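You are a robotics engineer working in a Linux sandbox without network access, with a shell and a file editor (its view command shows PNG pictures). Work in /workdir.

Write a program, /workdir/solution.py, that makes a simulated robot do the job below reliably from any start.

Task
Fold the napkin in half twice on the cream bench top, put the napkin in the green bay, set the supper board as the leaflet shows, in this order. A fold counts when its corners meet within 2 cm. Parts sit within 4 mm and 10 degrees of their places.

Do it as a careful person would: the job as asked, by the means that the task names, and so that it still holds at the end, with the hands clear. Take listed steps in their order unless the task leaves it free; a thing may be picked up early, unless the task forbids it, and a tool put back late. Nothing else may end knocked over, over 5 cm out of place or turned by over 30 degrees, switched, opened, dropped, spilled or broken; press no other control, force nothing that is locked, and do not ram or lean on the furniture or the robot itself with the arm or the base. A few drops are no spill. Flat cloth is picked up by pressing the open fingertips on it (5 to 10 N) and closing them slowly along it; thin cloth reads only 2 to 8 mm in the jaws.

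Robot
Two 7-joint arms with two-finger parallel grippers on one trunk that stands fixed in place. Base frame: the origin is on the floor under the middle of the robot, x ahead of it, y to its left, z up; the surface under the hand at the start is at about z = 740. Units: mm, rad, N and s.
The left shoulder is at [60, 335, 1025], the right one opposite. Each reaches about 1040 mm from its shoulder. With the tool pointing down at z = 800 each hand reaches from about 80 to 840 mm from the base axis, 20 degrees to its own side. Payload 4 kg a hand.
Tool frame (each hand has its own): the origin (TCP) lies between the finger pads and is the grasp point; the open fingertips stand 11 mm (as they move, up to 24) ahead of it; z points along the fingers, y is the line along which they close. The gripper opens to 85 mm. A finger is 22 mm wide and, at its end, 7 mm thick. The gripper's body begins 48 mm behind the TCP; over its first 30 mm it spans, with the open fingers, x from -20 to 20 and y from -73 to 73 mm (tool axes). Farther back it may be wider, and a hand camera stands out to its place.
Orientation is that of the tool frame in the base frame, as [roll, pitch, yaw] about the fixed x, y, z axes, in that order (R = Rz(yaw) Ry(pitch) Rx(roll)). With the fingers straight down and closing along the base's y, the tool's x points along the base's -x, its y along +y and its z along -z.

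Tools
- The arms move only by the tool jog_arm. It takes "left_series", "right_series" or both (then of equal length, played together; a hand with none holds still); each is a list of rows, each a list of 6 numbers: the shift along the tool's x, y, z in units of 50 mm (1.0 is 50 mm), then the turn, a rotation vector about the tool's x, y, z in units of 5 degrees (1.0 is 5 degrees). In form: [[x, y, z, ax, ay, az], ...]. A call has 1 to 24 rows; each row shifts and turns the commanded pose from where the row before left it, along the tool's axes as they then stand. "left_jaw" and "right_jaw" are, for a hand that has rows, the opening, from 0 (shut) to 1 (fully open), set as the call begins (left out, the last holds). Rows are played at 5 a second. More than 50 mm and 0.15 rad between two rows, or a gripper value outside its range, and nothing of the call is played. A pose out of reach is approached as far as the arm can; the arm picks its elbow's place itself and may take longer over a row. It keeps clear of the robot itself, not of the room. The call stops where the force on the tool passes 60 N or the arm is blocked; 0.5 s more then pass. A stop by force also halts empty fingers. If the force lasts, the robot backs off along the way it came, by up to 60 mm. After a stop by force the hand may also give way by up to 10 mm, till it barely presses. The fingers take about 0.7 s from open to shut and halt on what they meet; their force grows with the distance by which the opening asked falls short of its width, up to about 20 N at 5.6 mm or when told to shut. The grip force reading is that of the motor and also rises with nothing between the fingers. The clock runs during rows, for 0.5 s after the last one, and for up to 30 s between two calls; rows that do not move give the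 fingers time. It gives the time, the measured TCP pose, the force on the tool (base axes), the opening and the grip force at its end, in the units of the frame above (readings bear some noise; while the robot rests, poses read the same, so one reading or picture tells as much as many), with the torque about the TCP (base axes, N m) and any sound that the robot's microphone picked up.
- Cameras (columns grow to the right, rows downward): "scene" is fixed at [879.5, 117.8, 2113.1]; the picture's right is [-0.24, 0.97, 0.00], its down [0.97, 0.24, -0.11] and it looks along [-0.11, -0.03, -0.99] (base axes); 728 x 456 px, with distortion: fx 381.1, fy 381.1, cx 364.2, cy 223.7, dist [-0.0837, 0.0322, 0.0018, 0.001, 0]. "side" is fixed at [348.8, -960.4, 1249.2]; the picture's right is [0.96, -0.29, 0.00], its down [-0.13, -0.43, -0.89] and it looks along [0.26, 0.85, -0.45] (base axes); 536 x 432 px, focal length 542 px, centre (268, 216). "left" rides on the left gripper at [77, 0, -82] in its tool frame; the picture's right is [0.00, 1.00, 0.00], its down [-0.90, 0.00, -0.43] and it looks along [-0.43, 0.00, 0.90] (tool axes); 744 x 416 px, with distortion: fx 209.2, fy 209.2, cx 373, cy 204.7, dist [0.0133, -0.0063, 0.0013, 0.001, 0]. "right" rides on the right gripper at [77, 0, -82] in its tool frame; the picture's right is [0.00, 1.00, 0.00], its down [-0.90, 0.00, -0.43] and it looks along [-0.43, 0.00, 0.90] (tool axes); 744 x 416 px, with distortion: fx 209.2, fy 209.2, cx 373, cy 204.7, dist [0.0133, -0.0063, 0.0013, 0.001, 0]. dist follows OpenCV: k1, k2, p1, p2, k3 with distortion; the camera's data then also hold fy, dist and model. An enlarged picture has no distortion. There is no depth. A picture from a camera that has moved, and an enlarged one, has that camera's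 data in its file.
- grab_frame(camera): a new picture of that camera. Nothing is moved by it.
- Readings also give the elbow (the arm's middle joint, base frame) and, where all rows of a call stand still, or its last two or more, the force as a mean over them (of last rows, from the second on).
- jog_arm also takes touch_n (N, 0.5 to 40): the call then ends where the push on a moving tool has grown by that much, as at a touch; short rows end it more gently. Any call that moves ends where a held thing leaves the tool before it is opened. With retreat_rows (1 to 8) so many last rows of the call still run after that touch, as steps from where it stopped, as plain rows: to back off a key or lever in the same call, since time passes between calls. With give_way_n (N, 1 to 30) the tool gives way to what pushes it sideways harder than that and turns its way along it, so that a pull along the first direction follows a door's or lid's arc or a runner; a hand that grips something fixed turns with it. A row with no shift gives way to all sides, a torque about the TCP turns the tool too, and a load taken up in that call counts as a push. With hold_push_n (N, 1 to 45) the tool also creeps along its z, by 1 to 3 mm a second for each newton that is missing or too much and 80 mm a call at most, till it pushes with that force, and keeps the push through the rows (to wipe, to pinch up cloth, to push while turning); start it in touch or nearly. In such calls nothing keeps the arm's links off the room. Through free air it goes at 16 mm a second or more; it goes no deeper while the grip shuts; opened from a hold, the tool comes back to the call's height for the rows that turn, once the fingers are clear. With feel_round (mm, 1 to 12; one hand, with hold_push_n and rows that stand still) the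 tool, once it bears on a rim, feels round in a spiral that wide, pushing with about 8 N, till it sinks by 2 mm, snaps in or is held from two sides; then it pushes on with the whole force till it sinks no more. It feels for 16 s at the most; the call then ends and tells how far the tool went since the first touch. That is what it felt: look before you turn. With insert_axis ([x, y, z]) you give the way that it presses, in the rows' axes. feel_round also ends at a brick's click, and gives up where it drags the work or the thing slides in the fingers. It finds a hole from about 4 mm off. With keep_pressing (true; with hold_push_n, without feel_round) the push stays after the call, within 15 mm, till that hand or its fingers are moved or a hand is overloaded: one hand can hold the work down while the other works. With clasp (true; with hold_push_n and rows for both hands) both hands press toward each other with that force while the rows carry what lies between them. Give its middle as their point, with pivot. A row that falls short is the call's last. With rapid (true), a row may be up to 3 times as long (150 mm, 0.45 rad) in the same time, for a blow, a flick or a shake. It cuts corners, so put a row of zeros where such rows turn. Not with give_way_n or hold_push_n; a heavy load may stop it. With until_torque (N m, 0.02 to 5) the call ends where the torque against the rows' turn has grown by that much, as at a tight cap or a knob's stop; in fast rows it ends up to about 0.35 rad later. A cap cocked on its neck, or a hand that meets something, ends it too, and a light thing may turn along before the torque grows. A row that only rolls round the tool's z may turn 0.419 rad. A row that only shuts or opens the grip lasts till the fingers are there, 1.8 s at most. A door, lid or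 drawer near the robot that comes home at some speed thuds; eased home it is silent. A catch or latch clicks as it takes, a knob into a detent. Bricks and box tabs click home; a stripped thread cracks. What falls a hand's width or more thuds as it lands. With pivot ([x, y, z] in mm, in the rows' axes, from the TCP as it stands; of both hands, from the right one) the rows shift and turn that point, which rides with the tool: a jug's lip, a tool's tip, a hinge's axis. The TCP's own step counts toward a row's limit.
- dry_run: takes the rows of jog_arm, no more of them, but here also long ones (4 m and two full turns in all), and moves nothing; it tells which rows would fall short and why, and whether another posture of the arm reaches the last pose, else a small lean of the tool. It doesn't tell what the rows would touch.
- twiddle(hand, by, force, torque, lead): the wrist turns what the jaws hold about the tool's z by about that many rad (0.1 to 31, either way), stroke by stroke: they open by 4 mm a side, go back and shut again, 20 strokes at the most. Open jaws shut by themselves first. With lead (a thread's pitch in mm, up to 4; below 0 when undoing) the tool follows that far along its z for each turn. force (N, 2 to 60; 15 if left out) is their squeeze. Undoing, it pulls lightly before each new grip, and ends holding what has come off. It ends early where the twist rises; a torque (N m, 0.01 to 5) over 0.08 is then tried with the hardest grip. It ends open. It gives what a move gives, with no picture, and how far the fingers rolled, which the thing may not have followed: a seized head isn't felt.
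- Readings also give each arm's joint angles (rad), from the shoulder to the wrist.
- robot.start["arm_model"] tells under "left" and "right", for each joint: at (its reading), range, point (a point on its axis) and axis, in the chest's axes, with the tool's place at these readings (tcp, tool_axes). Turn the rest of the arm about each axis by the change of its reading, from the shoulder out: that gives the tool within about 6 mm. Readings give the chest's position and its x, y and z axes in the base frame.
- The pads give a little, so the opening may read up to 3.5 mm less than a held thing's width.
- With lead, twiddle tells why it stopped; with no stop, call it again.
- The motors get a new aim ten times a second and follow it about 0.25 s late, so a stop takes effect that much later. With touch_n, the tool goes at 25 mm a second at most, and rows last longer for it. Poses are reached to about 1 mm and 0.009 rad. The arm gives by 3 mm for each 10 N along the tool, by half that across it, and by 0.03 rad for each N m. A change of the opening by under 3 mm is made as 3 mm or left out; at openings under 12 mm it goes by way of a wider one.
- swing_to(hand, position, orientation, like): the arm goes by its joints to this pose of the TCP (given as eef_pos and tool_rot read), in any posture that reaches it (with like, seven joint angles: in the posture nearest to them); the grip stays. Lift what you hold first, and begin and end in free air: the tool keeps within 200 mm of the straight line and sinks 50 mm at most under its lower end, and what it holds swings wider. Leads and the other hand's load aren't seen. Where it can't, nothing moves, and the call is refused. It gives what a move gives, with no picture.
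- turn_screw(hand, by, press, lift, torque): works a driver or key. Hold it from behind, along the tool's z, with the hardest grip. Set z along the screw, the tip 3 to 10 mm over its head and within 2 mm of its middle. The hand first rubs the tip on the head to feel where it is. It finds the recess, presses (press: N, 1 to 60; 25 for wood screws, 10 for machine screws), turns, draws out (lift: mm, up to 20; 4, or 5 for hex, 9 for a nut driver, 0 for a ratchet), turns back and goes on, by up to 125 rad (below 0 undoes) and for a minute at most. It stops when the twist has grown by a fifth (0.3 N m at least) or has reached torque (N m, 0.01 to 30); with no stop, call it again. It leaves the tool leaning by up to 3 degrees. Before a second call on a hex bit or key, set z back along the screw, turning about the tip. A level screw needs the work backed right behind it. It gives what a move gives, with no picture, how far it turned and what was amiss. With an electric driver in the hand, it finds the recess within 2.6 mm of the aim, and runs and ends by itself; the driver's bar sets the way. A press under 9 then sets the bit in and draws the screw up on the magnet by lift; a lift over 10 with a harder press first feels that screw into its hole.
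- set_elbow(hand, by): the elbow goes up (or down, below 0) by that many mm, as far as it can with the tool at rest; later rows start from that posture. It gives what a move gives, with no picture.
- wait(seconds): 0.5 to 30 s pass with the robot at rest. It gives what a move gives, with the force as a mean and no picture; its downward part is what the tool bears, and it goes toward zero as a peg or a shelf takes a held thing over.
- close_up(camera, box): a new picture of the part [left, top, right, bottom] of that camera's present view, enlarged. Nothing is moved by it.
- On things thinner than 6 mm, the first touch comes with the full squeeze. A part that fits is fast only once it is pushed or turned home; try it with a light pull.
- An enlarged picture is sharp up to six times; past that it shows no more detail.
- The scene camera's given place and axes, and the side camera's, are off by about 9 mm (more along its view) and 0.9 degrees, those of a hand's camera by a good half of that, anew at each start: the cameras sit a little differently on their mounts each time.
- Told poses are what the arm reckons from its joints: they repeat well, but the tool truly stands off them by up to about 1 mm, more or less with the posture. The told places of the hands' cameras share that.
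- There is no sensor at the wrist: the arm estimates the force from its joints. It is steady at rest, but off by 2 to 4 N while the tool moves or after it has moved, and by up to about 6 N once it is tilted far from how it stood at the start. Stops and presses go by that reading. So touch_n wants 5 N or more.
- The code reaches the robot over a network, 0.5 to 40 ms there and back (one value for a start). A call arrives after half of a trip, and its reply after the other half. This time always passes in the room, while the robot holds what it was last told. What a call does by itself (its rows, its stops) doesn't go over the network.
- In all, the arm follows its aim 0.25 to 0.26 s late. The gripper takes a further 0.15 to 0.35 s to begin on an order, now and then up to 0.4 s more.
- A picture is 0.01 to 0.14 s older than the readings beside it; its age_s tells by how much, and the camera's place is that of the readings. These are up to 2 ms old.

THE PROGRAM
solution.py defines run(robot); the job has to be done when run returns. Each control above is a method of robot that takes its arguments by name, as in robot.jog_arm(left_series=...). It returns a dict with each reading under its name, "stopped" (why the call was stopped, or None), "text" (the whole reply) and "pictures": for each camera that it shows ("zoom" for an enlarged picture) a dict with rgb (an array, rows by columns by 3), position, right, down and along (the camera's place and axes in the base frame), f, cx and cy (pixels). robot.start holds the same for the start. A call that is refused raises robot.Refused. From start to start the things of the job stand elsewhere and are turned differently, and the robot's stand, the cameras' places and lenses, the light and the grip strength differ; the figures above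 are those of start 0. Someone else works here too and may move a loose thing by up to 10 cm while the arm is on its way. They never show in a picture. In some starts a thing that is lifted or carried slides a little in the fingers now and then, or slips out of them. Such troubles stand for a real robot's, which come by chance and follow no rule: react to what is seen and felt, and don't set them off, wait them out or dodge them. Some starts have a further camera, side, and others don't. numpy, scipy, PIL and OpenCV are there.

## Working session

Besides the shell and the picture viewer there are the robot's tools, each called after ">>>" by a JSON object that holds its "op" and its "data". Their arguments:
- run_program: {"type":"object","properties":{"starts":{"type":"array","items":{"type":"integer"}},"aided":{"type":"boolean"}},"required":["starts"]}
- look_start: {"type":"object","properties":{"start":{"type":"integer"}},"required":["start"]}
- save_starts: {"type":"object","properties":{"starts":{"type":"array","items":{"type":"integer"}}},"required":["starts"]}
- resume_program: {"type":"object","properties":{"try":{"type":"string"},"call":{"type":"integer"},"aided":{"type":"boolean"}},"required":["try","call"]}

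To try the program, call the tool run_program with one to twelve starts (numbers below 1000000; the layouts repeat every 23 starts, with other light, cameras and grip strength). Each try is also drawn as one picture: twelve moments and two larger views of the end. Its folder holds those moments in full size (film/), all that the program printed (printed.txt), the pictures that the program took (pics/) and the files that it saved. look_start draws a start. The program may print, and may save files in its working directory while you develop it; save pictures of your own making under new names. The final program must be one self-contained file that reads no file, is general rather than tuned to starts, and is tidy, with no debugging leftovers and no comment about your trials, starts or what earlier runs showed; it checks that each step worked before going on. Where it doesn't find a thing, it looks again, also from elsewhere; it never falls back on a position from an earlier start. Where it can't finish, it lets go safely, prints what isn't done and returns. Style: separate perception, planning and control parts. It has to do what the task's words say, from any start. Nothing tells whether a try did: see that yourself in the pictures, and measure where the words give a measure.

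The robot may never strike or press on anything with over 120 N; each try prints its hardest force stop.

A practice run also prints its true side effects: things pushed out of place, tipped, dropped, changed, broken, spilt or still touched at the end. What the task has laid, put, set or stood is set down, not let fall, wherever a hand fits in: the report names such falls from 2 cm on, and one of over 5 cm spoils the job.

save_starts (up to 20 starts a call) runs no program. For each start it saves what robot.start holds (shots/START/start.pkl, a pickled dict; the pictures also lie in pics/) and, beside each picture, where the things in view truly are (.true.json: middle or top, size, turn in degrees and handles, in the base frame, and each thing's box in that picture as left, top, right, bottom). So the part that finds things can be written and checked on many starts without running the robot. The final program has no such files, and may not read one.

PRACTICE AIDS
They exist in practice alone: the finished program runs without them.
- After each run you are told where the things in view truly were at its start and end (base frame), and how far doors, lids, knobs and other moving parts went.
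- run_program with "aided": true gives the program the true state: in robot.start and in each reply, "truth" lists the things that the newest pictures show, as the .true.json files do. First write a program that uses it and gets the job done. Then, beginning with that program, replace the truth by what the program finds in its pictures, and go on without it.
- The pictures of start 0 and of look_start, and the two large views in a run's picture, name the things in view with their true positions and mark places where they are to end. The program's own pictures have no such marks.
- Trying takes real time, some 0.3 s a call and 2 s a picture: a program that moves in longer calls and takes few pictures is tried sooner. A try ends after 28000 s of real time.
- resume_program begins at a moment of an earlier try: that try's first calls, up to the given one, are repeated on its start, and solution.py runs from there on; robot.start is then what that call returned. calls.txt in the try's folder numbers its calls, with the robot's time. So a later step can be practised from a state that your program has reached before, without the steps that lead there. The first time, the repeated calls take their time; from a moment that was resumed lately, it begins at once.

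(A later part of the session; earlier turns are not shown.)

```bash
cd /workdir && ls && wc -l src/*.py
```

```text
__pycache__
cal031.pkl
cal036.pkl
clothlib.py
cm.py
dev.py
dev_board.py
dev_load.py
devlib.py
exp.py
exp_fold2.py
geo.py
lib0.py
mk.sh
mont.py
om.py
pics
runs
shots
solution.py
src
start0
t1.py
t10.py
t11.py
t12.py
t13.py
t14.py
t15.py
t2.py
t20.py
t21.py
t3.py
t4.py
t5.py
t6.py
t7.py
t8.py
t9.py
tru.py
v
  114 src/1_geometry.py
  119 src/2_things.py
  425 src/3_perception.py
  102 src/4_perception_cloth.py
  190 src/5_planning.py
  112 src/6_planning_cloth.py
  172 src/7_control.py
  314 src/8_job_board.py
   30 src/9_job_cloth.py
 1578 total
```

```bash
cd /workdir && cat src/1_geometry.py src/2_things.py src/4_perception_cloth.py
```

```text
"""Folds a napkin twice, lays it in the green bay and sets the supper board.

Parts of this file: geometry, knowledge of the things, perception, planning, control, the job.
Lengths are in mm and angles in rad. Heights named z count from the floor, others from the bench.
"""
from dataclasses import dataclass, replace

import cv2
import numpy as np
from scipy.optimize import least_squares
from scipy.spatial.transform import Rotation

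# ======================================================================================
# Geometry
# ======================================================================================

TOP = 740.0
UP = np.array([0.0, 0.0, 1.0])
HANDS = ("left", "right")


class Failure(Exception):
    """A step could not be done."""


def other(hand):
    return HANDS[1 - HANDS.index(hand)]


def rot(vector):
    return Rotation.from_rotvec(vector).as_matrix()


def rotvec(matrix):
    return Rotation.from_matrix(matrix).as_rotvec()


def spin(angle):
    return rot(UP * angle)


def norm(vector):
    return float(np.linalg.norm(vector))


def unit(vector):
    return np.asarray(vector, float) / max(norm(vector), 1e-9)


def wrap(angle, period=2 * np.pi):
    return (angle + period / 2) % period - period / 2


def bearing(vector):
    return float(np.arctan2(vector[1], vector[0]))


def toward(angle):
    return np.array([np.cos(angle), np.sin(angle), 0.0])


def flat(vector):
    return np.array([vector[0], vector[1], 0.0])


def above(point, height=0.0):
    """The point at this height over the bench top."""
    return np.array([point[0], point[1], TOP + height])


@dataclass
class Pose:
    """A place and a set of axes (as columns)."""
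    p: np.ndarray
    R: np.ndarray

    @staticmethod
    def level(point, yaw, height=0.0):
        return Pose(above(point, height), spin(yaw))

    @property
    def yaw(self):
        return bearing(self.R[:, 0])

    def out(self, local):
        return np.asarray(local, float) @ self.R.T + self.p

    def into(self, points):
        return (np.asarray(points, float) - self.p) @ self.R

    def __matmul__(self, other):
        return Pose(self.out(other.p), self.R @ other.R)

    def inverse(self):
        return Pose(-self.p @ self.R, self.R.T)

    def moved(self, shift):
        return Pose(self.p + shift, self.R)

    def raised(self, height):
        return self.moved(UP * height)

    def blend(self, other, share):
        return Pose(self.p + share * (other.p - self.p),
                    self.R @ rot(share * rotvec(self.R.T @ other.R)))


def lathe(profile, count=48):
    """Points on a solid of revolution about z, from its (radius, height) profile."""
    angle = np.linspace(0, 2 * np.pi, count, endpoint=False)
    return np.vstack([np.c_[r * np.cos(angle), r * np.sin(angle), np.full(count, h)]
                      for r, h in profile])


# ======================================================================================
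# Knowledge of the things
# ======================================================================================

BENCH_SIZE = (690.0, 1190.0)
BENCH_COLOUR = (0.09, 0.13)

# The board's x runs from the bay to the seats, its y away from the carrot's slot.
BOARD_HALF = (205.0, 108.0)
SIDE = 312.0        # of the napkin
DECK = 12.0
RIM = 4.0
BAY_MIDDLE = (-100.0, 0.0, DECK)
BAY_HALF = 96.5
BAY_WALL = 26.0
SEAT_RINGS = ((50, 68, 24.3), (160, 68, 23.3), (105, 35, 16.8), (50, -12, 23.3), (160, -12, 23.3))
SLOT = (105, -78, 60.0, 15.5)
SOCKET_FLOOR = 18.0
SOCKET_TOP = 34.0


@dataclass(frozen=True, eq=False)
class Kind:
    """A sort of loose part. Its frame stands on the surface under it, with z up."""
    name: str
    colour: str
    pieces: tuple               # convex sets of points whose outlines show; the first has the colour
    radius: float
    height: float
    grip_width: float = 0.0
    grip_height: float = 0.0    # how far down the fingertips go
    fill: tuple = (0.7, 1.0)    # least and greatest share of the first piece that has the colour
    gap: float = 3.0            # how far apart the scraps of that colour lie
    proof: float = 0.45         # the share of its outlines that a picture has to bear out
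    period: float = 0.0         # the turn after which it looks the same; 0 if any turn will do
    star: tuple = ()            # radius, height and bearing of a point of its stars


def turned(*profiles):
    return tuple(lathe(profile) for profile in profiles)


def carrot_points():
    """The carrot on its side, pointing along x, about the middle of its length."""
    points = lathe(((7.0, -54.5), (13.0, -47.5), (6.1, 49.0), (2.6, 54.5)))
    return points[:, [2, 0, 1]] @ rot([0, 0.072, 0]).T + [0, 0, 9.3]


CLEMENTINE = Kind("clementine", "orange",
                  turned([(24 * np.cos(t), 19.3 + 21.3 * np.sin(t)) for t in np.linspace(-1.2, 1.3, 21)]),
                  24.5, 40, 49, 11, proof=0.3)
PIE = Kind("mince pie", "filling", turned([(20.6, 22.7)], [(27, 18), (27.3, 19.7), (26.3, 20.4)]),
           27.5, 23, 55, 8, fill=(0.25, 0.8), gap=7, period=2 * np.pi / 5, star=(14.5, 23, np.pi / 2))
CARROT = Kind("carrot", "orange", (carrot_points(),), 13, 26, 21, 4, period=2 * np.pi)
HOLDER = Kind("candle holder", "gold",
              turned([(22.2, 0.5), (22.2, 4.8), (11.8, 33.8)], [(11.8, 33.8)], [(8.2, 33.8)],
                     [(11.8, 17.7), (11.8, 33.8)]),
              22.5, SOCKET_TOP, 24, 14, fill=(0.5, 1.0), proof=0.25)
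CANDLE = Kind("candle", "green", turned([(7.8, 0.3), (7.8, 45.6), (3.2, 51.6)]), 8, 58, 16, 25, proof=0.25)
RING = Kind("candle ring", "red", turned([(15.7, 0), (15.7, 8.8)], [(8.6, 8.8)]),
            16, 9, 32, 1.5, fill=(0.25, 0.88), gap=9, period=np.pi / 3, star=(12.3, 9, 0))
BOTTLE = Kind("milk bottle", "red",
              turned([(15.2, 81.5), (15.2, 90.7), (14.2, 91.7)], [(23.3, 0), (23.3, 55.6)]),
              23.5, 92, 31, 74, fill=(0.88, 1.0))
REST = Kind("candle rest", "brown", turned([(20, 0), (20, 16)], [(8.5, 16)]), 20, 16, fill=(0.6, 1.0))
KINDS = (CLEMENTINE, PIE, CARROT, HOLDER, CANDLE, RING, BOTTLE, REST)


@dataclass(frozen=True, eq=False)
class Step:
    """A part and where it goes, in the board's frame."""
    kind: Kind
    seat: tuple
    sink: float = RIM       # how deep it sinks into its seat
    play: float = 1.5       # how far to try to each side if it meets the rim
    stacked: bool = False   # whether it goes on the part before it
    turn: float = 0.0

    def pose(self, board):
        return board @ Pose(np.array(self.seat, float), spin(self.turn))


LEAFLET = (Step(CLEMENTINE, (105, 35, DECK)),
           Step(PIE, (50, -12, DECK)),
           Step(PIE, (160, -12, DECK)),
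           Step(CARROT, (105, -78, DECK), play=0),
           Step(HOLDER, (160, 68, DECK)),
           Step(CANDLE, (160, 68, DECK + SOCKET_FLOOR), SOCKET_TOP - SOCKET_FLOOR, 0.8, True),
           Step(RING, (160, 68, DECK + SOCKET_TOP), SOCKET_FLOOR + CANDLE.height - SOCKET_TOP, 0.9, True),
           Step(BOTTLE, (50, 68, DECK)))


@dataclass(eq=False)
class Part:
    kind: Kind
    pose: Pose
    support: float = 0.0    # the share of its outlines that the picture bears out


def same_spot(part, second):
    return norm(flat(part.pose.p - second.pose.p)) < 0.8 * (part.kind.radius + second.kind.radius)


def footprint(kind):
    """Points round the underside of a part."""
    return kind.pieces[0][::6] if kind is CARROT else lathe(((kind.radius, 0),), 12)


def closing_steps(kind):
    """The openings by which the fingers close on a part; a pie takes only a slow, light squeeze."""
    return (58.0, 54.5, 51.2, 48.0) if kind is PIE else (kind.grip_width - 10,)


def squeezed(kind, axis, width):
    """The shape of a part between fingers that close along this axis: a pie gives, the others don't."""
    give = max(0.0, 1 - (width + 1.5) / kind.grip_width) if kind is PIE else 0.0
    return replace(kind, pieces=tuple(piece - give * np.outer(piece @ axis, axis) for piece in kind.pieces))


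# ---------------------------------------------------------------- the napkin

@dataclass
class Tip:
    """A point of the napkin's outline. `lattice` tells how much it looks like a true corner."""
    p: np.ndarray
    outward: float
    angle: float
    lattice: float


class Cloth:
    """The napkin as it shows from above: its outline, and the white lines on it."""
    STEP = 1.5

    def __init__(self, view, frame, half):
        self.frame, self.half = frame, half
        points = grid(frame, half, half, self.STEP)
        red, yellow = view.sample(view.red, points), view.sample(view.yellow, points)
        mask = ((red > 0.5) & (yellow < 0.3) | (red > 0.33) & (yellow < 0.06)).astype(np.uint8)
        mask = cv2.morphologyEx(cv2.morphologyEx(mask, cv2.MORPH_CLOSE, disc(9)), cv2.MORPH_OPEN, disc(3))
        contours = cv2.findContours(mask, cv2.RETR_EXTERNAL, cv2.CHAIN_APPROX_NONE)[0]
        contour = max(contours, key=cv2.contourArea, default=np.zeros((1, 1, 2), np.int32))
        self.mask = cv2.drawContours(np.zeros_like(mask), [contour], 0, 1, -1)
        self.share = self.mask.sum() * (self.STEP / SIDE) ** 2
        if self.share < 0.06:
            raise Failure("the napkin does not show")
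        unseen = np.pad(np.isnan(red), 1, constant_values=True)
        self.whole = not np.any(unseen & (cv2.dilate(np.pad(self.mask, 1), disc(5)) > 0))
        self.middle = points[self.mask > 0].mean(0)
        self.white = np.nan_to_num(1 - red / np.percentile(red[self.mask > 0], 65))
        self.outline = self.even(points[contour[:, 0, 1], contour[:, 0, 0]])

    @staticmethod
    def even(points, pitch=2.0):
        """A closed line, smoothed and counterclockwise, with its points evenly spaced."""
        points = sum(np.roll(points, shift, 0) for shift in (-1, 0, 1)) / 3
        if np.cross(points - points[0], np.roll(points, -1, 0) - points[0])[:, 2].sum() < 0:
            points = points[::-1]
        points = np.vstack([points, points[:1]])
        along = np.r_[0, np.cumsum(np.linalg.norm(np.diff(points, axis=0), axis=1))]
        return np.column_stack([np.interp(np.arange(0, along[-1], pitch), along, axis) for axis in points.T])

    def sample(self, image, points):
        """One of its images at a two-dimensional array of points."""
        cells = ((self.frame.into(points)[..., :2] + self.half) / self.STEP - 0.5).astype(np.float32)
        return cv2.remap(image.astype(np.float32), cells[..., 1], cells[..., 0], cv2.INTER_LINEAR)

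    def depth(self, point, outward):
        """How far the napkin goes back from a point."""
        return float(np.max((point - self.outline) @ toward(outward)))

    def line_strength(self, corner, edge, across):
        """How plainly a white line runs along an edge, a cell away from it."""
        along = np.linspace(6, 62, 20)
        offsets = np.array([(near, near + slant) for near in np.arange(31, 45, 1.5) for slant in np.arange(-9, 10, 3)])
        away = offsets[:, :1] + (offsets[:, 1:] - offsets[:, :1]) * along / 62
        points = corner + along[:, None] * edge + away[..., None] * across
        line = self.sample(self.white, points) - self.sample(self.white, points - 9 * across)
        return float(np.percentile(line, 30, axis=1).max())

    def white_line(self, frame, x):
        """The y of the white line that runs nearest to a frame's x axis, about this x."""
        offsets = np.arange(-17, 17.1, 0.5)
        points = grid(frame, 20, 20, 2)[:, :1] - 19 * -frame.R[:, 1] + x * frame.R[:, 0] + offsets[:, None] * frame.R[:, 1]
        profile = self.sample(self.white, points).mean(0)
        weights = np.maximum(profile - 0.6 * profile.max(), 0)
        return float(weights @ offsets / weights.sum()) if profile.max() > 0.25 else 0.0

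    def box(self):
        """The rectangle that fits the outline: its frame, with x along the shorter side, and half sizes."""
        middle, sides, degrees = cv2.minAreaRect(self.outline[:, :2].astype(np.float32))

        def misses(values):
            local = np.abs(Pose.level(values[:2], values[2] / LEVER).into(self.outline)[:, :2])
            return (local - values[3:]).max(1)

        start = [*middle, np.radians(degrees) * LEVER, *np.divide(sides, 2)]
        x, y, turn, *half = least_squares(misses, start, loss="cauchy", f_scale=3.0).x
        frame = Pose.level((x, y), turn / LEVER + np.pi / 2 * (half[0] > half[1]))
        return frame, np.sort(half)

    def tips(self):
        """The outline's sharp points, the likeliest true corner first."""
        line = self.outline
        ahead, behind = (np.roll(line, -24 * sign, 0) - np.roll(line, -4 * sign, 0) for sign in (1, -1))
        angles = np.arctan2(np.cross(ahead, behind)[:, 2], (ahead * behind).sum(1)) % (2 * np.pi)
        bulge = np.cross(np.roll(line, -9, 0) - line, np.roll(line, 9, 0) - line)[:, 2] / -np.linalg.norm(
            np.roll(line, -9, 0) - np.roll(line, 9, 0), axis=1)
        tips = []
        for index in np.argsort(bulge):
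            if bulge[index] > -4.5:
                break
            if angles[index] < 2.4 and all(norm(line[index] - tip.p) > 35 for tip in tips):
                first, second = unit(ahead[index]), unit(behind[index])
                outward = bearing(first) + angles[index] / 2 + np.pi
                point = line[index] + 3 * toward(outward)
                lattice = min(self.line_strength(point, first, second), self.line_strength(point, second, first))
                tips.append(Tip(point, wrap(outward), angles[index], lattice))
        return sorted(tips, key=lambda tip: -tip.lattice)
```

```bash
cd /workdir && cat src/3_perception.py
```

```text
# ======================================================================================
# Perception
# ======================================================================================

LEVER = 200.0   # turns are fitted as arcs at this radius, so that all unknowns are in mm


class View:
    """An undistorted picture, with its camera's place corrected and its colour cast removed."""

    def __init__(self, picture, mount, tint):
        axes = np.array([picture[key] for key in ("right", "down", "along")]).T
        self.told = Pose(np.array(picture["position"], float), rot(rotvec(axes)))
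        self.f = picture["f"]
        self.centre = np.array([picture["cx"], picture["cy"]])
        self.rgb = np.asarray(picture["rgb"], np.float32)
        soft = cv2.GaussianBlur(self.rgb + 6, (0, 0), 1.0)
        self.red = np.log(soft[..., 0] / soft[..., 1]) - np.float32(tint[0])
        self.yellow = np.log(soft[..., 1] / soft[..., 2]) - np.float32(tint[1])
        self.light = np.log(soft.mean(2))
        self.remount(mount)

    def remount(self, mount):
        self.eye = self.told @ Pose(mount[:3], rot(mount[3:6] / LEVER))

    def project(self, points):
        local = self.eye.into(points)
        return self.centre + self.f * local[..., :2] / np.maximum(local[..., 2:], 1.0)

    def rays(self, pixels):
        pixels = np.asarray(pixels, float)
        ones = np.ones(pixels.shape[:-1] + (1,))
        return np.concatenate([(pixels - self.centre) / self.f, ones], -1) @ self.eye.R.T

    def ground(self, pixels, z):
        """Where the rays of these pixels pass the height z."""
        rays = self.rays(pixels)
        reach = (z - self.eye.p[2]) / np.minimum(rays[..., 2], -0.05)
        return self.eye.p + rays * reach[..., None]

    def pixel_size(self, point):
        return self.eye.into(point)[2] / self.f

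    def sample(self, image, points):
        """The image at a two-dimensional array of points; nan outside the picture."""
        pixels = np.clip(self.project(points), -9, 9999).astype(np.float32)
        return cv2.remap(np.asarray(image, np.float32), pixels[..., 0], pixels[..., 1],
                         cv2.INTER_LINEAR, borderValue=np.nan)

    def mask(self, colour):
        red, yellow = self.red, self.yellow
        if colour == "orange":
            mask = (red > 0.36) & (yellow > 0.4) & (yellow < 2.3 * red) & (red + yellow > 0.9)
        elif colour == "gold":
            mask = (yellow > 0.45) & (yellow > 2.4 * red) & (red > 0)
        elif colour == "green":
            mask = red < -0.15
        elif colour == "red":
            mask = (red > 0.55) & (yellow < 0.25) | (red > 0.33) & (yellow < 0.02)
        elif colour == "filling":
            size = int(17 * self.f / (self.eye.p[2] - TOP - 20)) | 1
            crust, shine = (cv2.morphologyEx(image, cv2.MORPH_CLOSE, np.ones((size, size), np.uint8),
                                             borderType=cv2.BORDER_CONSTANT, borderValue=0)
                            for image in (yellow, self.light))
            darker = shine - self.light
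            mask = (crust > 0.33) & (red > -0.07) & (darker > np.where(yellow < 0.6 * crust, 0.2, 0.55))
        else:
            mask = (red > 0.2) & (red < 0.55) & (yellow < 0.95 * red) & (yellow > -0.12)
        return mask.astype(np.uint8)


def grid(frame, half_x, half_y, step):
    """Points on a frame's xy plane; the first index runs along x, the second along y."""
    xs, ys = (np.arange(-half + step / 2, half, step) for half in (half_x, half_y))
    x, y = np.meshgrid(xs, ys, indexing="ij")
    return frame.out(np.dstack([x, y, np.zeros_like(x)]))


def disc(diameter):
    size = 2 * int(diameter / 2) + 1
    return cv2.getStructuringElement(cv2.MORPH_ELLIPSE, (size, size))


# ---------------------------------------------------------------- bench and board

def find_board(view):
    """The rough pose of the board from its square green bay, or None."""
    best, best_area = None, 0.8 * (2 * BAY_HALF) ** 2
    for contour in cv2.findContours(view.mask("green"), cv2.RETR_EXTERNAL, cv2.CHAIN_APPROX_NONE)[0]:
        outline = view.ground(contour[:, 0], TOP + DECK + 5)[:, :2].astype(np.float32)
        middle, sides, degrees = cv2.minAreaRect(outline)
        area = cv2.contourArea(outline)
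        if area > best_area and max(abs(side - 2 * BAY_HALF) for side in sides) < 22:
            best, best_area = (middle, np.radians(degrees)), area
    if best is None:
        return None

    def wood(yaw):
        points = grid(Pose.level(above(best[0]) + 205 * toward(yaw), yaw, DECK), 90, 90, 10)
        red, yellow = view.sample(view.red, points), view.sample(view.yellow, points)
        return np.mean((red > 0.15) & (red < 0.5) & (yellow > 0.19))

    yaw = max(best[1] + np.arange(4) * np.pi / 2, key=wood)
    if wood(yaw) < 0.45:
        return None
    return Pose.level(above(best[0]) - BAY_MIDDLE[0] * toward(yaw), yaw)


def bench_colour(view, board):
    """The usual colour round the board, which is that of the bench top."""
    points = grid(board, 380, 260, 8)
    local = np.abs(board.into(points))
    outside = (local[..., 0] > BOARD_HALF[0] + 20) | (local[..., 1] > BOARD_HALF[1] + 20)
    red, yellow, light = (view.sample(image, points)[outside]
                          for image in (view.red, view.yellow, view.light))
    usable = light > np.nanmedian(light) - 0.25
    colours = np.c_[red[usable], yellow[usable]]
    colour = np.median(colours, 0)
    for reach in (0.08, 0.04, 0.03):
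        near = np.abs(colours - colour).max(1) < reach
        colour = colours[near].mean(0) if near.any() else colour
    return colour


def find_bench(view, board):
    """The bench's frame: x points away from the robot across the top, y along it."""
    red, yellow = bench_colour(view, board)
    cream = ((np.abs(cv2.GaussianBlur(view.red, (0, 0), 1.2) - red) < 0.045)
             & (np.abs(cv2.GaussianBlur(view.yellow, (0, 0), 1.2) - yellow) < 0.05))

    def best_at(yaw, step):
        points = grid(Pose.level(board.p, yaw), 700, 1150, step)
        votes = np.nan_to_num(view.sample(cream, points) - 0.5)
        votes[np.all(np.abs(board.into(points)[..., :2]) < BOARD_HALF, -1)] = 0.5
        size = tuple(int(round(side / step)) for side in BENCH_SIZE[::-1])
        score = cv2.boxFilter(votes, -1, size, borderType=cv2.BORDER_CONSTANT)
        index = np.unravel_index(np.argmax(score), score.shape)
        shift = [-step / 2 * (1 - count % 2) for count in size[::-1]] + [0]
        return score[index], Pose.level(points[index] + spin(yaw) @ shift, yaw)

    yaws = bearing(board.p) + np.radians(np.arange(-90, 90, 3))
    rough = max((best_at(yaw, 15) for yaw in yaws), key=lambda found: found[0])[1]
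    yaws = rough.yaw + np.radians(np.arange(-3, 3.1, 0.5))
    return max((best_at(yaw, 5) for yaw in yaws), key=lambda found: found[0])[1]


def board_edges():
    """Rows of x, y, outward normal, upper and lower height along the board's upright faces."""
    rows = []

    def circle(x, y, radius, sign):
        for normal in lathe(((1, 0),), 40)[:, :2]:
            rows.append([*([x, y] + radius * normal), *(sign * normal), DECK + RIM - 0.4, DECK])

    def box(x, y, half, sign, upper, lower, sides=((1, 0), (0, 1), (-1, 0), (0, -1))):
        for normal in np.array(sides):
            count = int(np.abs(normal[::-1]) @ half / 3.5)
            for along in np.linspace(-0.85, 0.85, count):
                rows.append([*([x, y] + (normal + along * normal[::-1]) * half),
                             *(sign * normal), upper, lower])

    for x, y, radius in SEAT_RINGS:
        circle(x, y, radius, -1)
        circle(x, y, radius + 3.4, 1)
    box(*SLOT[:2], np.array(SLOT[2:]), -1, DECK + RIM - 0.5, DECK)
    box(*SLOT[:2], np.array(SLOT[2:]) + 3, 1, DECK + RIM - 0.5, DECK)
    box(*BAY_MIDDLE[:2], np.full(2, BAY_HALF), -1, BAY_WALL - 1.5, DECK)
    box(*BAY_MIDDLE[:2], np.full(2, BAY_HALF + 5.7), 1, BAY_WALL - 1.5, DECK, ((1, 0),))
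    box(0, 0, np.array(BOARD_HALF), 1, DECK - 2, 0.7)
    return np.array(rows)


BOARD_EDGES = board_edges()


def edge_points(view, board, edges):
    """Where these faces end against the paler surface beside them, and their normals."""
    points = board.out(edges[:, [0, 1, 4]])
    normals = np.c_[edges[:, 2:4], np.zeros(len(edges))] @ board.R.T
    facing = ((view.told.p - points) * normals).sum(1) > 0
    points[facing, 2] = TOP + edges[facing, 5]
    return points, normals


def snap_edges(view, board, reach):
    """The board's edges that show within reach of where they should, and their pixels."""
    points, normals = edge_points(view, board, BOARD_EDGES)
    steps, step = np.linspace(-reach, reach, 31, retstep=True)
    profile = view.sample(view.red, points[:, None] + normals[:, None] * steps[:, None])
    half = max(1, int(round(0.6 / step)))
    drop = np.nan_to_num(profile[:, :-2 * half] - profile[:, 2 * half:])
    index = drop[:, 1:-1].argmax(1) + 1
    before, peak, after = (drop[np.arange(len(drop)), index + k] for k in (-1, 0, 1))
    fine = np.clip((before - after) / (2 * (before - 2 * peak + after) - 1e-9), -1, 1)
    found = (np.isfinite(profile).all(1) & (peak > 0.04) & (peak >= np.maximum(before, after))
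             & (profile.max(1) > 0.2) & (profile.max(1) < 0.6))
    pixels = view.project(points + normals * (steps[index + half] + fine * step)[:, None])
    return BOARD_EDGES[found], pixels[found]


def fit_board(views, board, mount, reaches, free_board=True, free_mount=False):
    """Fits the board's pose, the camera's mount, or both to the edges in these views.

    Returns the board, the mount and how many edge points agree with them.
    """
    state = np.r_[board.p[:2], board.yaw * LEVER, mount]
    free = np.r_[[free_board] * 3, [free_mount] * 6]
    agree = 0

    def apply(values):
        state[free] = values
        for view in views:
            view.remount(state[3:])
        return Pose.level(state[:2], state[2] / LEVER)

    def misses(values, matches):
        pose, out = apply(values), []
        for view, (edges, pixels) in zip(views, matches):
            points, normals = edge_points(view, pose, edges)
            out.append(((view.ground(pixels, points[:, 2]) - points) * normals).sum(1))
        return np.concatenate(out)

    for reach in reaches:
        board = apply(state[free])
        matches = [snap_edges(view, board, reach) for view in views]
        if sum(len(edges) for edges, _ in matches) < 40:
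            return board, state[3:], 0
        fit = least_squares(misses, state[free], args=(matches,), loss="cauchy",
                            f_scale=reach / 6, max_nfev=10)
        board, agree = apply(fit.x), int(np.sum(np.abs(fit.fun) < 0.5))
    return board, state[3:], agree


# ---------------------------------------------------------------- loose parts

COMPASS = lathe(((1, 0),), 48)[:, :2]


@dataclass
class Blob:
    """A patch of one colour: how far it extends each way, in pixels."""
    extent: np.ndarray
    middle: np.ndarray
    area: float
    fill: float


def blobs(view, kind):
    """The patches of a kind's colour in a view; scraps that lie close together count as one."""
    pixel = (view.eye.p[2] - TOP) / view.f
    mask = cv2.morphologyEx(view.mask(kind.colour), cv2.MORPH_OPEN, disc(min(5, 1.2 / pixel)))
    count, labels, boxes, _ = cv2.connectedComponentsWithStats(cv2.dilate(mask, disc(kind.gap / pixel)))
    found = []
    for label in range(1, count):
        if boxes[label, cv2.CC_STAT_AREA] * pixel ** 2 < 100:
            continue
        pixels = cv2.findNonZero(mask * (labels == label))
        hull = cv2.convexHull(pixels)
        moments = cv2.moments(hull)
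        if moments["m00"] * pixel ** 2 > 80:
            found.append(Blob((hull[:, 0] @ COMPASS.T).max(0) + 0.5,
                              np.array([moments["m10"], moments["m01"]]) / moments["m00"],
                              moments["m00"], min(1.0, len(pixels) / moments["m00"])))
    return found


def nudged(kind, pose, motions, amounts):
    """The pose after so much of each motion: a shift and a turn about the part's middle."""
    twist = amounts @ motions
    middle, turn = pose.out(kind.pieces[0].mean(0)), rot(twist[3:] / 50)
    return Pose(middle + turn @ (pose.p - middle) + twist[:3], turn @ pose.R)


def fit_blob(view, kind, pose, blob, motions):
    """Moves a part till its patch holds the blob snugly. Returns the pose and the misfit."""
    scale = view.pixel_size(pose.out(kind.pieces[0].mean(0)))

    def misses(amounts):
        points = nudged(kind, pose, motions, amounts).out(kind.pieces[0])
        beyond = ((view.project(points) @ COMPASS.T).max(0) - blob.extent) * scale
        return np.r_[np.where(beyond > 0, np.log1p(np.abs(beyond)), beyond), 0.01 * amounts]

    fit = least_squares(misses, np.zeros(len(motions)), max_nfev=20)
    return nudged(kind, pose, motions, fit.x), float(np.mean(np.abs(fit.fun)))


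def outline(view, points, count=60):
    """Evenly spaced points on the outline of a convex set, and its outward normals there."""
    pixels = view.project(points)
    ring = cv2.convexHull(pixels.astype(np.float32), returnPoints=False)[:, 0]
    ring = np.r_[ring, ring[0]]
    sides = np.diff(pixels[ring], axis=0)
    ends = np.r_[0, np.cumsum(np.linalg.norm(sides, axis=1) + 1e-9)]
    spots = (np.arange(count) + 0.5) / count * ends[-1]
    side = np.searchsorted(ends, spots) - 1
    share = ((spots - ends[side]) / np.diff(ends)[side])[:, None]
    normals = sides[side][:, ::-1] * [1, -1] / np.diff(ends)[side, None]
    return points[ring[side]] * (1 - share) + points[ring[side + 1]] * share, normals


def snap_outlines(view, kind, pose, reach):
    """Points of the part's outlines, their normals, and the strongest edge near each."""
    points, normals = map(np.vstack, zip(*(outline(view, pose.out(piece)) for piece in kind.pieces)))
    scale = view.pixel_size(points.mean(0))
    steps, step = np.linspace(-1, 1, 25, retstep=True)
    span = max(reach / scale, 2.5) + 1
    probes = (view.project(points)[:, None] + normals[:, None] * span * steps[:, None]).astype(np.float32)
    half = max(1, int(round(1 / (span * step))))
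    change = 0
    for image in (view.light, view.red, view.yellow):
        profile = cv2.remap(image, probes[..., 0], probes[..., 1], cv2.INTER_LINEAR, borderValue=np.nan)
        change = change + np.nan_to_num(profile[:, 2 * half:] - profile[:, :-2 * half]) ** 2
    change = np.sqrt(change)
    index = change[:, 1:-1].argmax(1) + 1
    before, peak, after = (change[np.arange(len(change)), index + k] for k in (-1, 0, 1))
    fine = np.clip((before - after) / (2 * (before - 2 * peak + after) - 1e-9), -1, 1)
    found = (peak > 0.045) & (peak >= np.maximum(before, after))
    pixels = view.project(points) + normals * (span * (steps[index + half] + fine * step))[:, None]
    return pose.into(points[found]), normals[found], pixels[found], len(points)


def fit_outlines(view, kind, pose, motions, reaches=(2.5, 1.5, 1.0)):
    """Moves a part till its outlines lie on the picture's edges."""
    scale = view.pixel_size(pose.out(kind.pieces[0].mean(0)))
    support = 0.0
    for reach in reaches:
        local, normals, pixels, count = snap_outlines(view, kind, pose, reach)
        if len(local) < 15:
            return Part(kind, pose)

        def misses(amounts):
            points = nudged(kind, pose, motions, amounts).out(local)
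            return np.r_[((view.project(points) - pixels) * normals).sum(1) * scale, 0.02 * amounts]

        fit = least_squares(misses, np.zeros(len(motions)), loss="cauchy",
                            f_scale=max(reach / 4, scale / 2), max_nfev=12)
        pose = nudged(kind, pose, motions, fit.x)
        support = np.sum(np.abs(fit.fun[:len(local)]) < 0.4 + 0.7 * scale) / count
    return Part(kind, pose, float(support))


def star_turn(view, kind, pose):
    """The turn of a starred part about its z that its stars show, and how clearly they do."""
    radius, height, point = kind.star
    circles = lathe([(radius + offset, height) for offset in (-1, 0, 1)], 120).reshape(3, 120, 3)
    level = view.sample(view.yellow, pose.out(circles)).mean(0)
    if np.isnan(level).mean() > 0.3:
        return 0.0, 0.0
    count = round(2 * np.pi / kind.period)
    wave = np.nan_to_num(level - np.nanmean(level)) @ np.exp(2j * np.pi * count * np.arange(120) / 120)
    return wrap(np.angle(wave) / count - point, kind.period), abs(wave) / 60


def resting_motions(kind):
    return np.eye(6)[[0, 1, 5] if kind is CARROT else [0, 1]]


def sliding_motions(kind, tool):
    """How a part can move between a tool's fingers."""
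    shifts = np.c_[tool.R.T, np.zeros((3, 3))]
    return shifts if kind is CLEMENTINE else np.vstack([shifts, np.r_[0, 0, 0, tool.R[:, 1]]])


def surround(part, margin):
    """Points that enclose a part with this much to spare."""
    return part.pose.out(np.vstack(part.kind.pieces))[::4, None] + lathe(((margin, 0),), 4)


def shows_colour(view, part):
    """Whether the picture has the part's colour where the part is thought to be."""
    hull = cv2.convexHull(view.project(part.pose.out(part.kind.pieces[0])).round().astype(np.int32))
    inside = cv2.fillConvexPoly(np.zeros(view.red.shape, np.uint8), hull, 1) > 0
    return inside.any() and view.mask(part.kind.colour)[inside].mean() > 0.3 * part.kind.fill[0]


def track_part(view, part, motions):
    """Follows a part that may have moved a little, or a good deal, since it was last seen."""
    kind = part.kind
    best = fit_outlines(view, kind, part.pose, motions)
    if best.support < 0.75:
        for blob in blobs(view, kind):
            pose, misfit = fit_blob(view, kind, part.pose, blob, motions)
            if misfit < 1.5 and norm(pose.p - part.pose.p) < 25:
                best = max(best, fit_outlines(view, kind, pose, motions), key=lambda fit: fit.support)
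    return best if best.support > (0.35 if shows_colour(view, best) else 0.65) else None


def with_star_turn(view, part):
    """A resting part turned as its stars show, or None if it should have stars and shows none."""
    if part is None or not part.kind.star:
        return part
    turn, clarity = star_turn(view, part.kind, part.pose)
    return replace(part, pose=Pose(part.pose.p, part.pose.R @ spin(turn))) if clarity > 0.07 else None


def floor_height(board, point):
    """The height of the surface under a point."""
    return DECK if np.all(np.abs(board.into(point)[:2]) < BOARD_HALF) else 0.0


def find_parts(view, board):
    """The parts that rest the right way up on the bench or the board."""
    found = []
    for kind in KINDS:
        patch, motions = kind.pieces[0], resting_motions(kind)
        for blob in blobs(view, kind):
            height = floor_height(board, view.ground(blob.middle, TOP + DECK / 2 + patch[:, 2].mean()))
            spot = view.ground(blob.middle, TOP + height + patch[:, 2].mean())
            yaws = [0.0]
            if kind is CARROT:
                widths = blob.extent + np.roll(blob.extent, len(COMPASS) // 2)
                ahead = view.ground(blob.middle + 9 * COMPASS[np.argmax(widths)], spot[2])
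                yaws = bearing(ahead - spot) + np.array([0, np.pi])
            guesses = [Pose.level(spot, yaw, height) for yaw in yaws]
            model = view.project(guesses[0].out(patch)).astype(np.float32)
            share = blob.area / max(cv2.contourArea(cv2.convexHull(model)), 1)
            if not (kind.fill[0] <= blob.fill <= kind.fill[1] and 0.5 < share < 1.35):
                continue
            pose, misfit = min((fit_blob(view, kind, guess, blob, motions) for guess in guesses),
                               key=lambda pair: pair[1])
            if misfit < 1.0 + 0.5 * view.pixel_size(spot):
                found.append(with_star_turn(view, fit_outlines(view, kind, pose, motions)))
    return [part for part in found if part and part.support > part.kind.proof]
```

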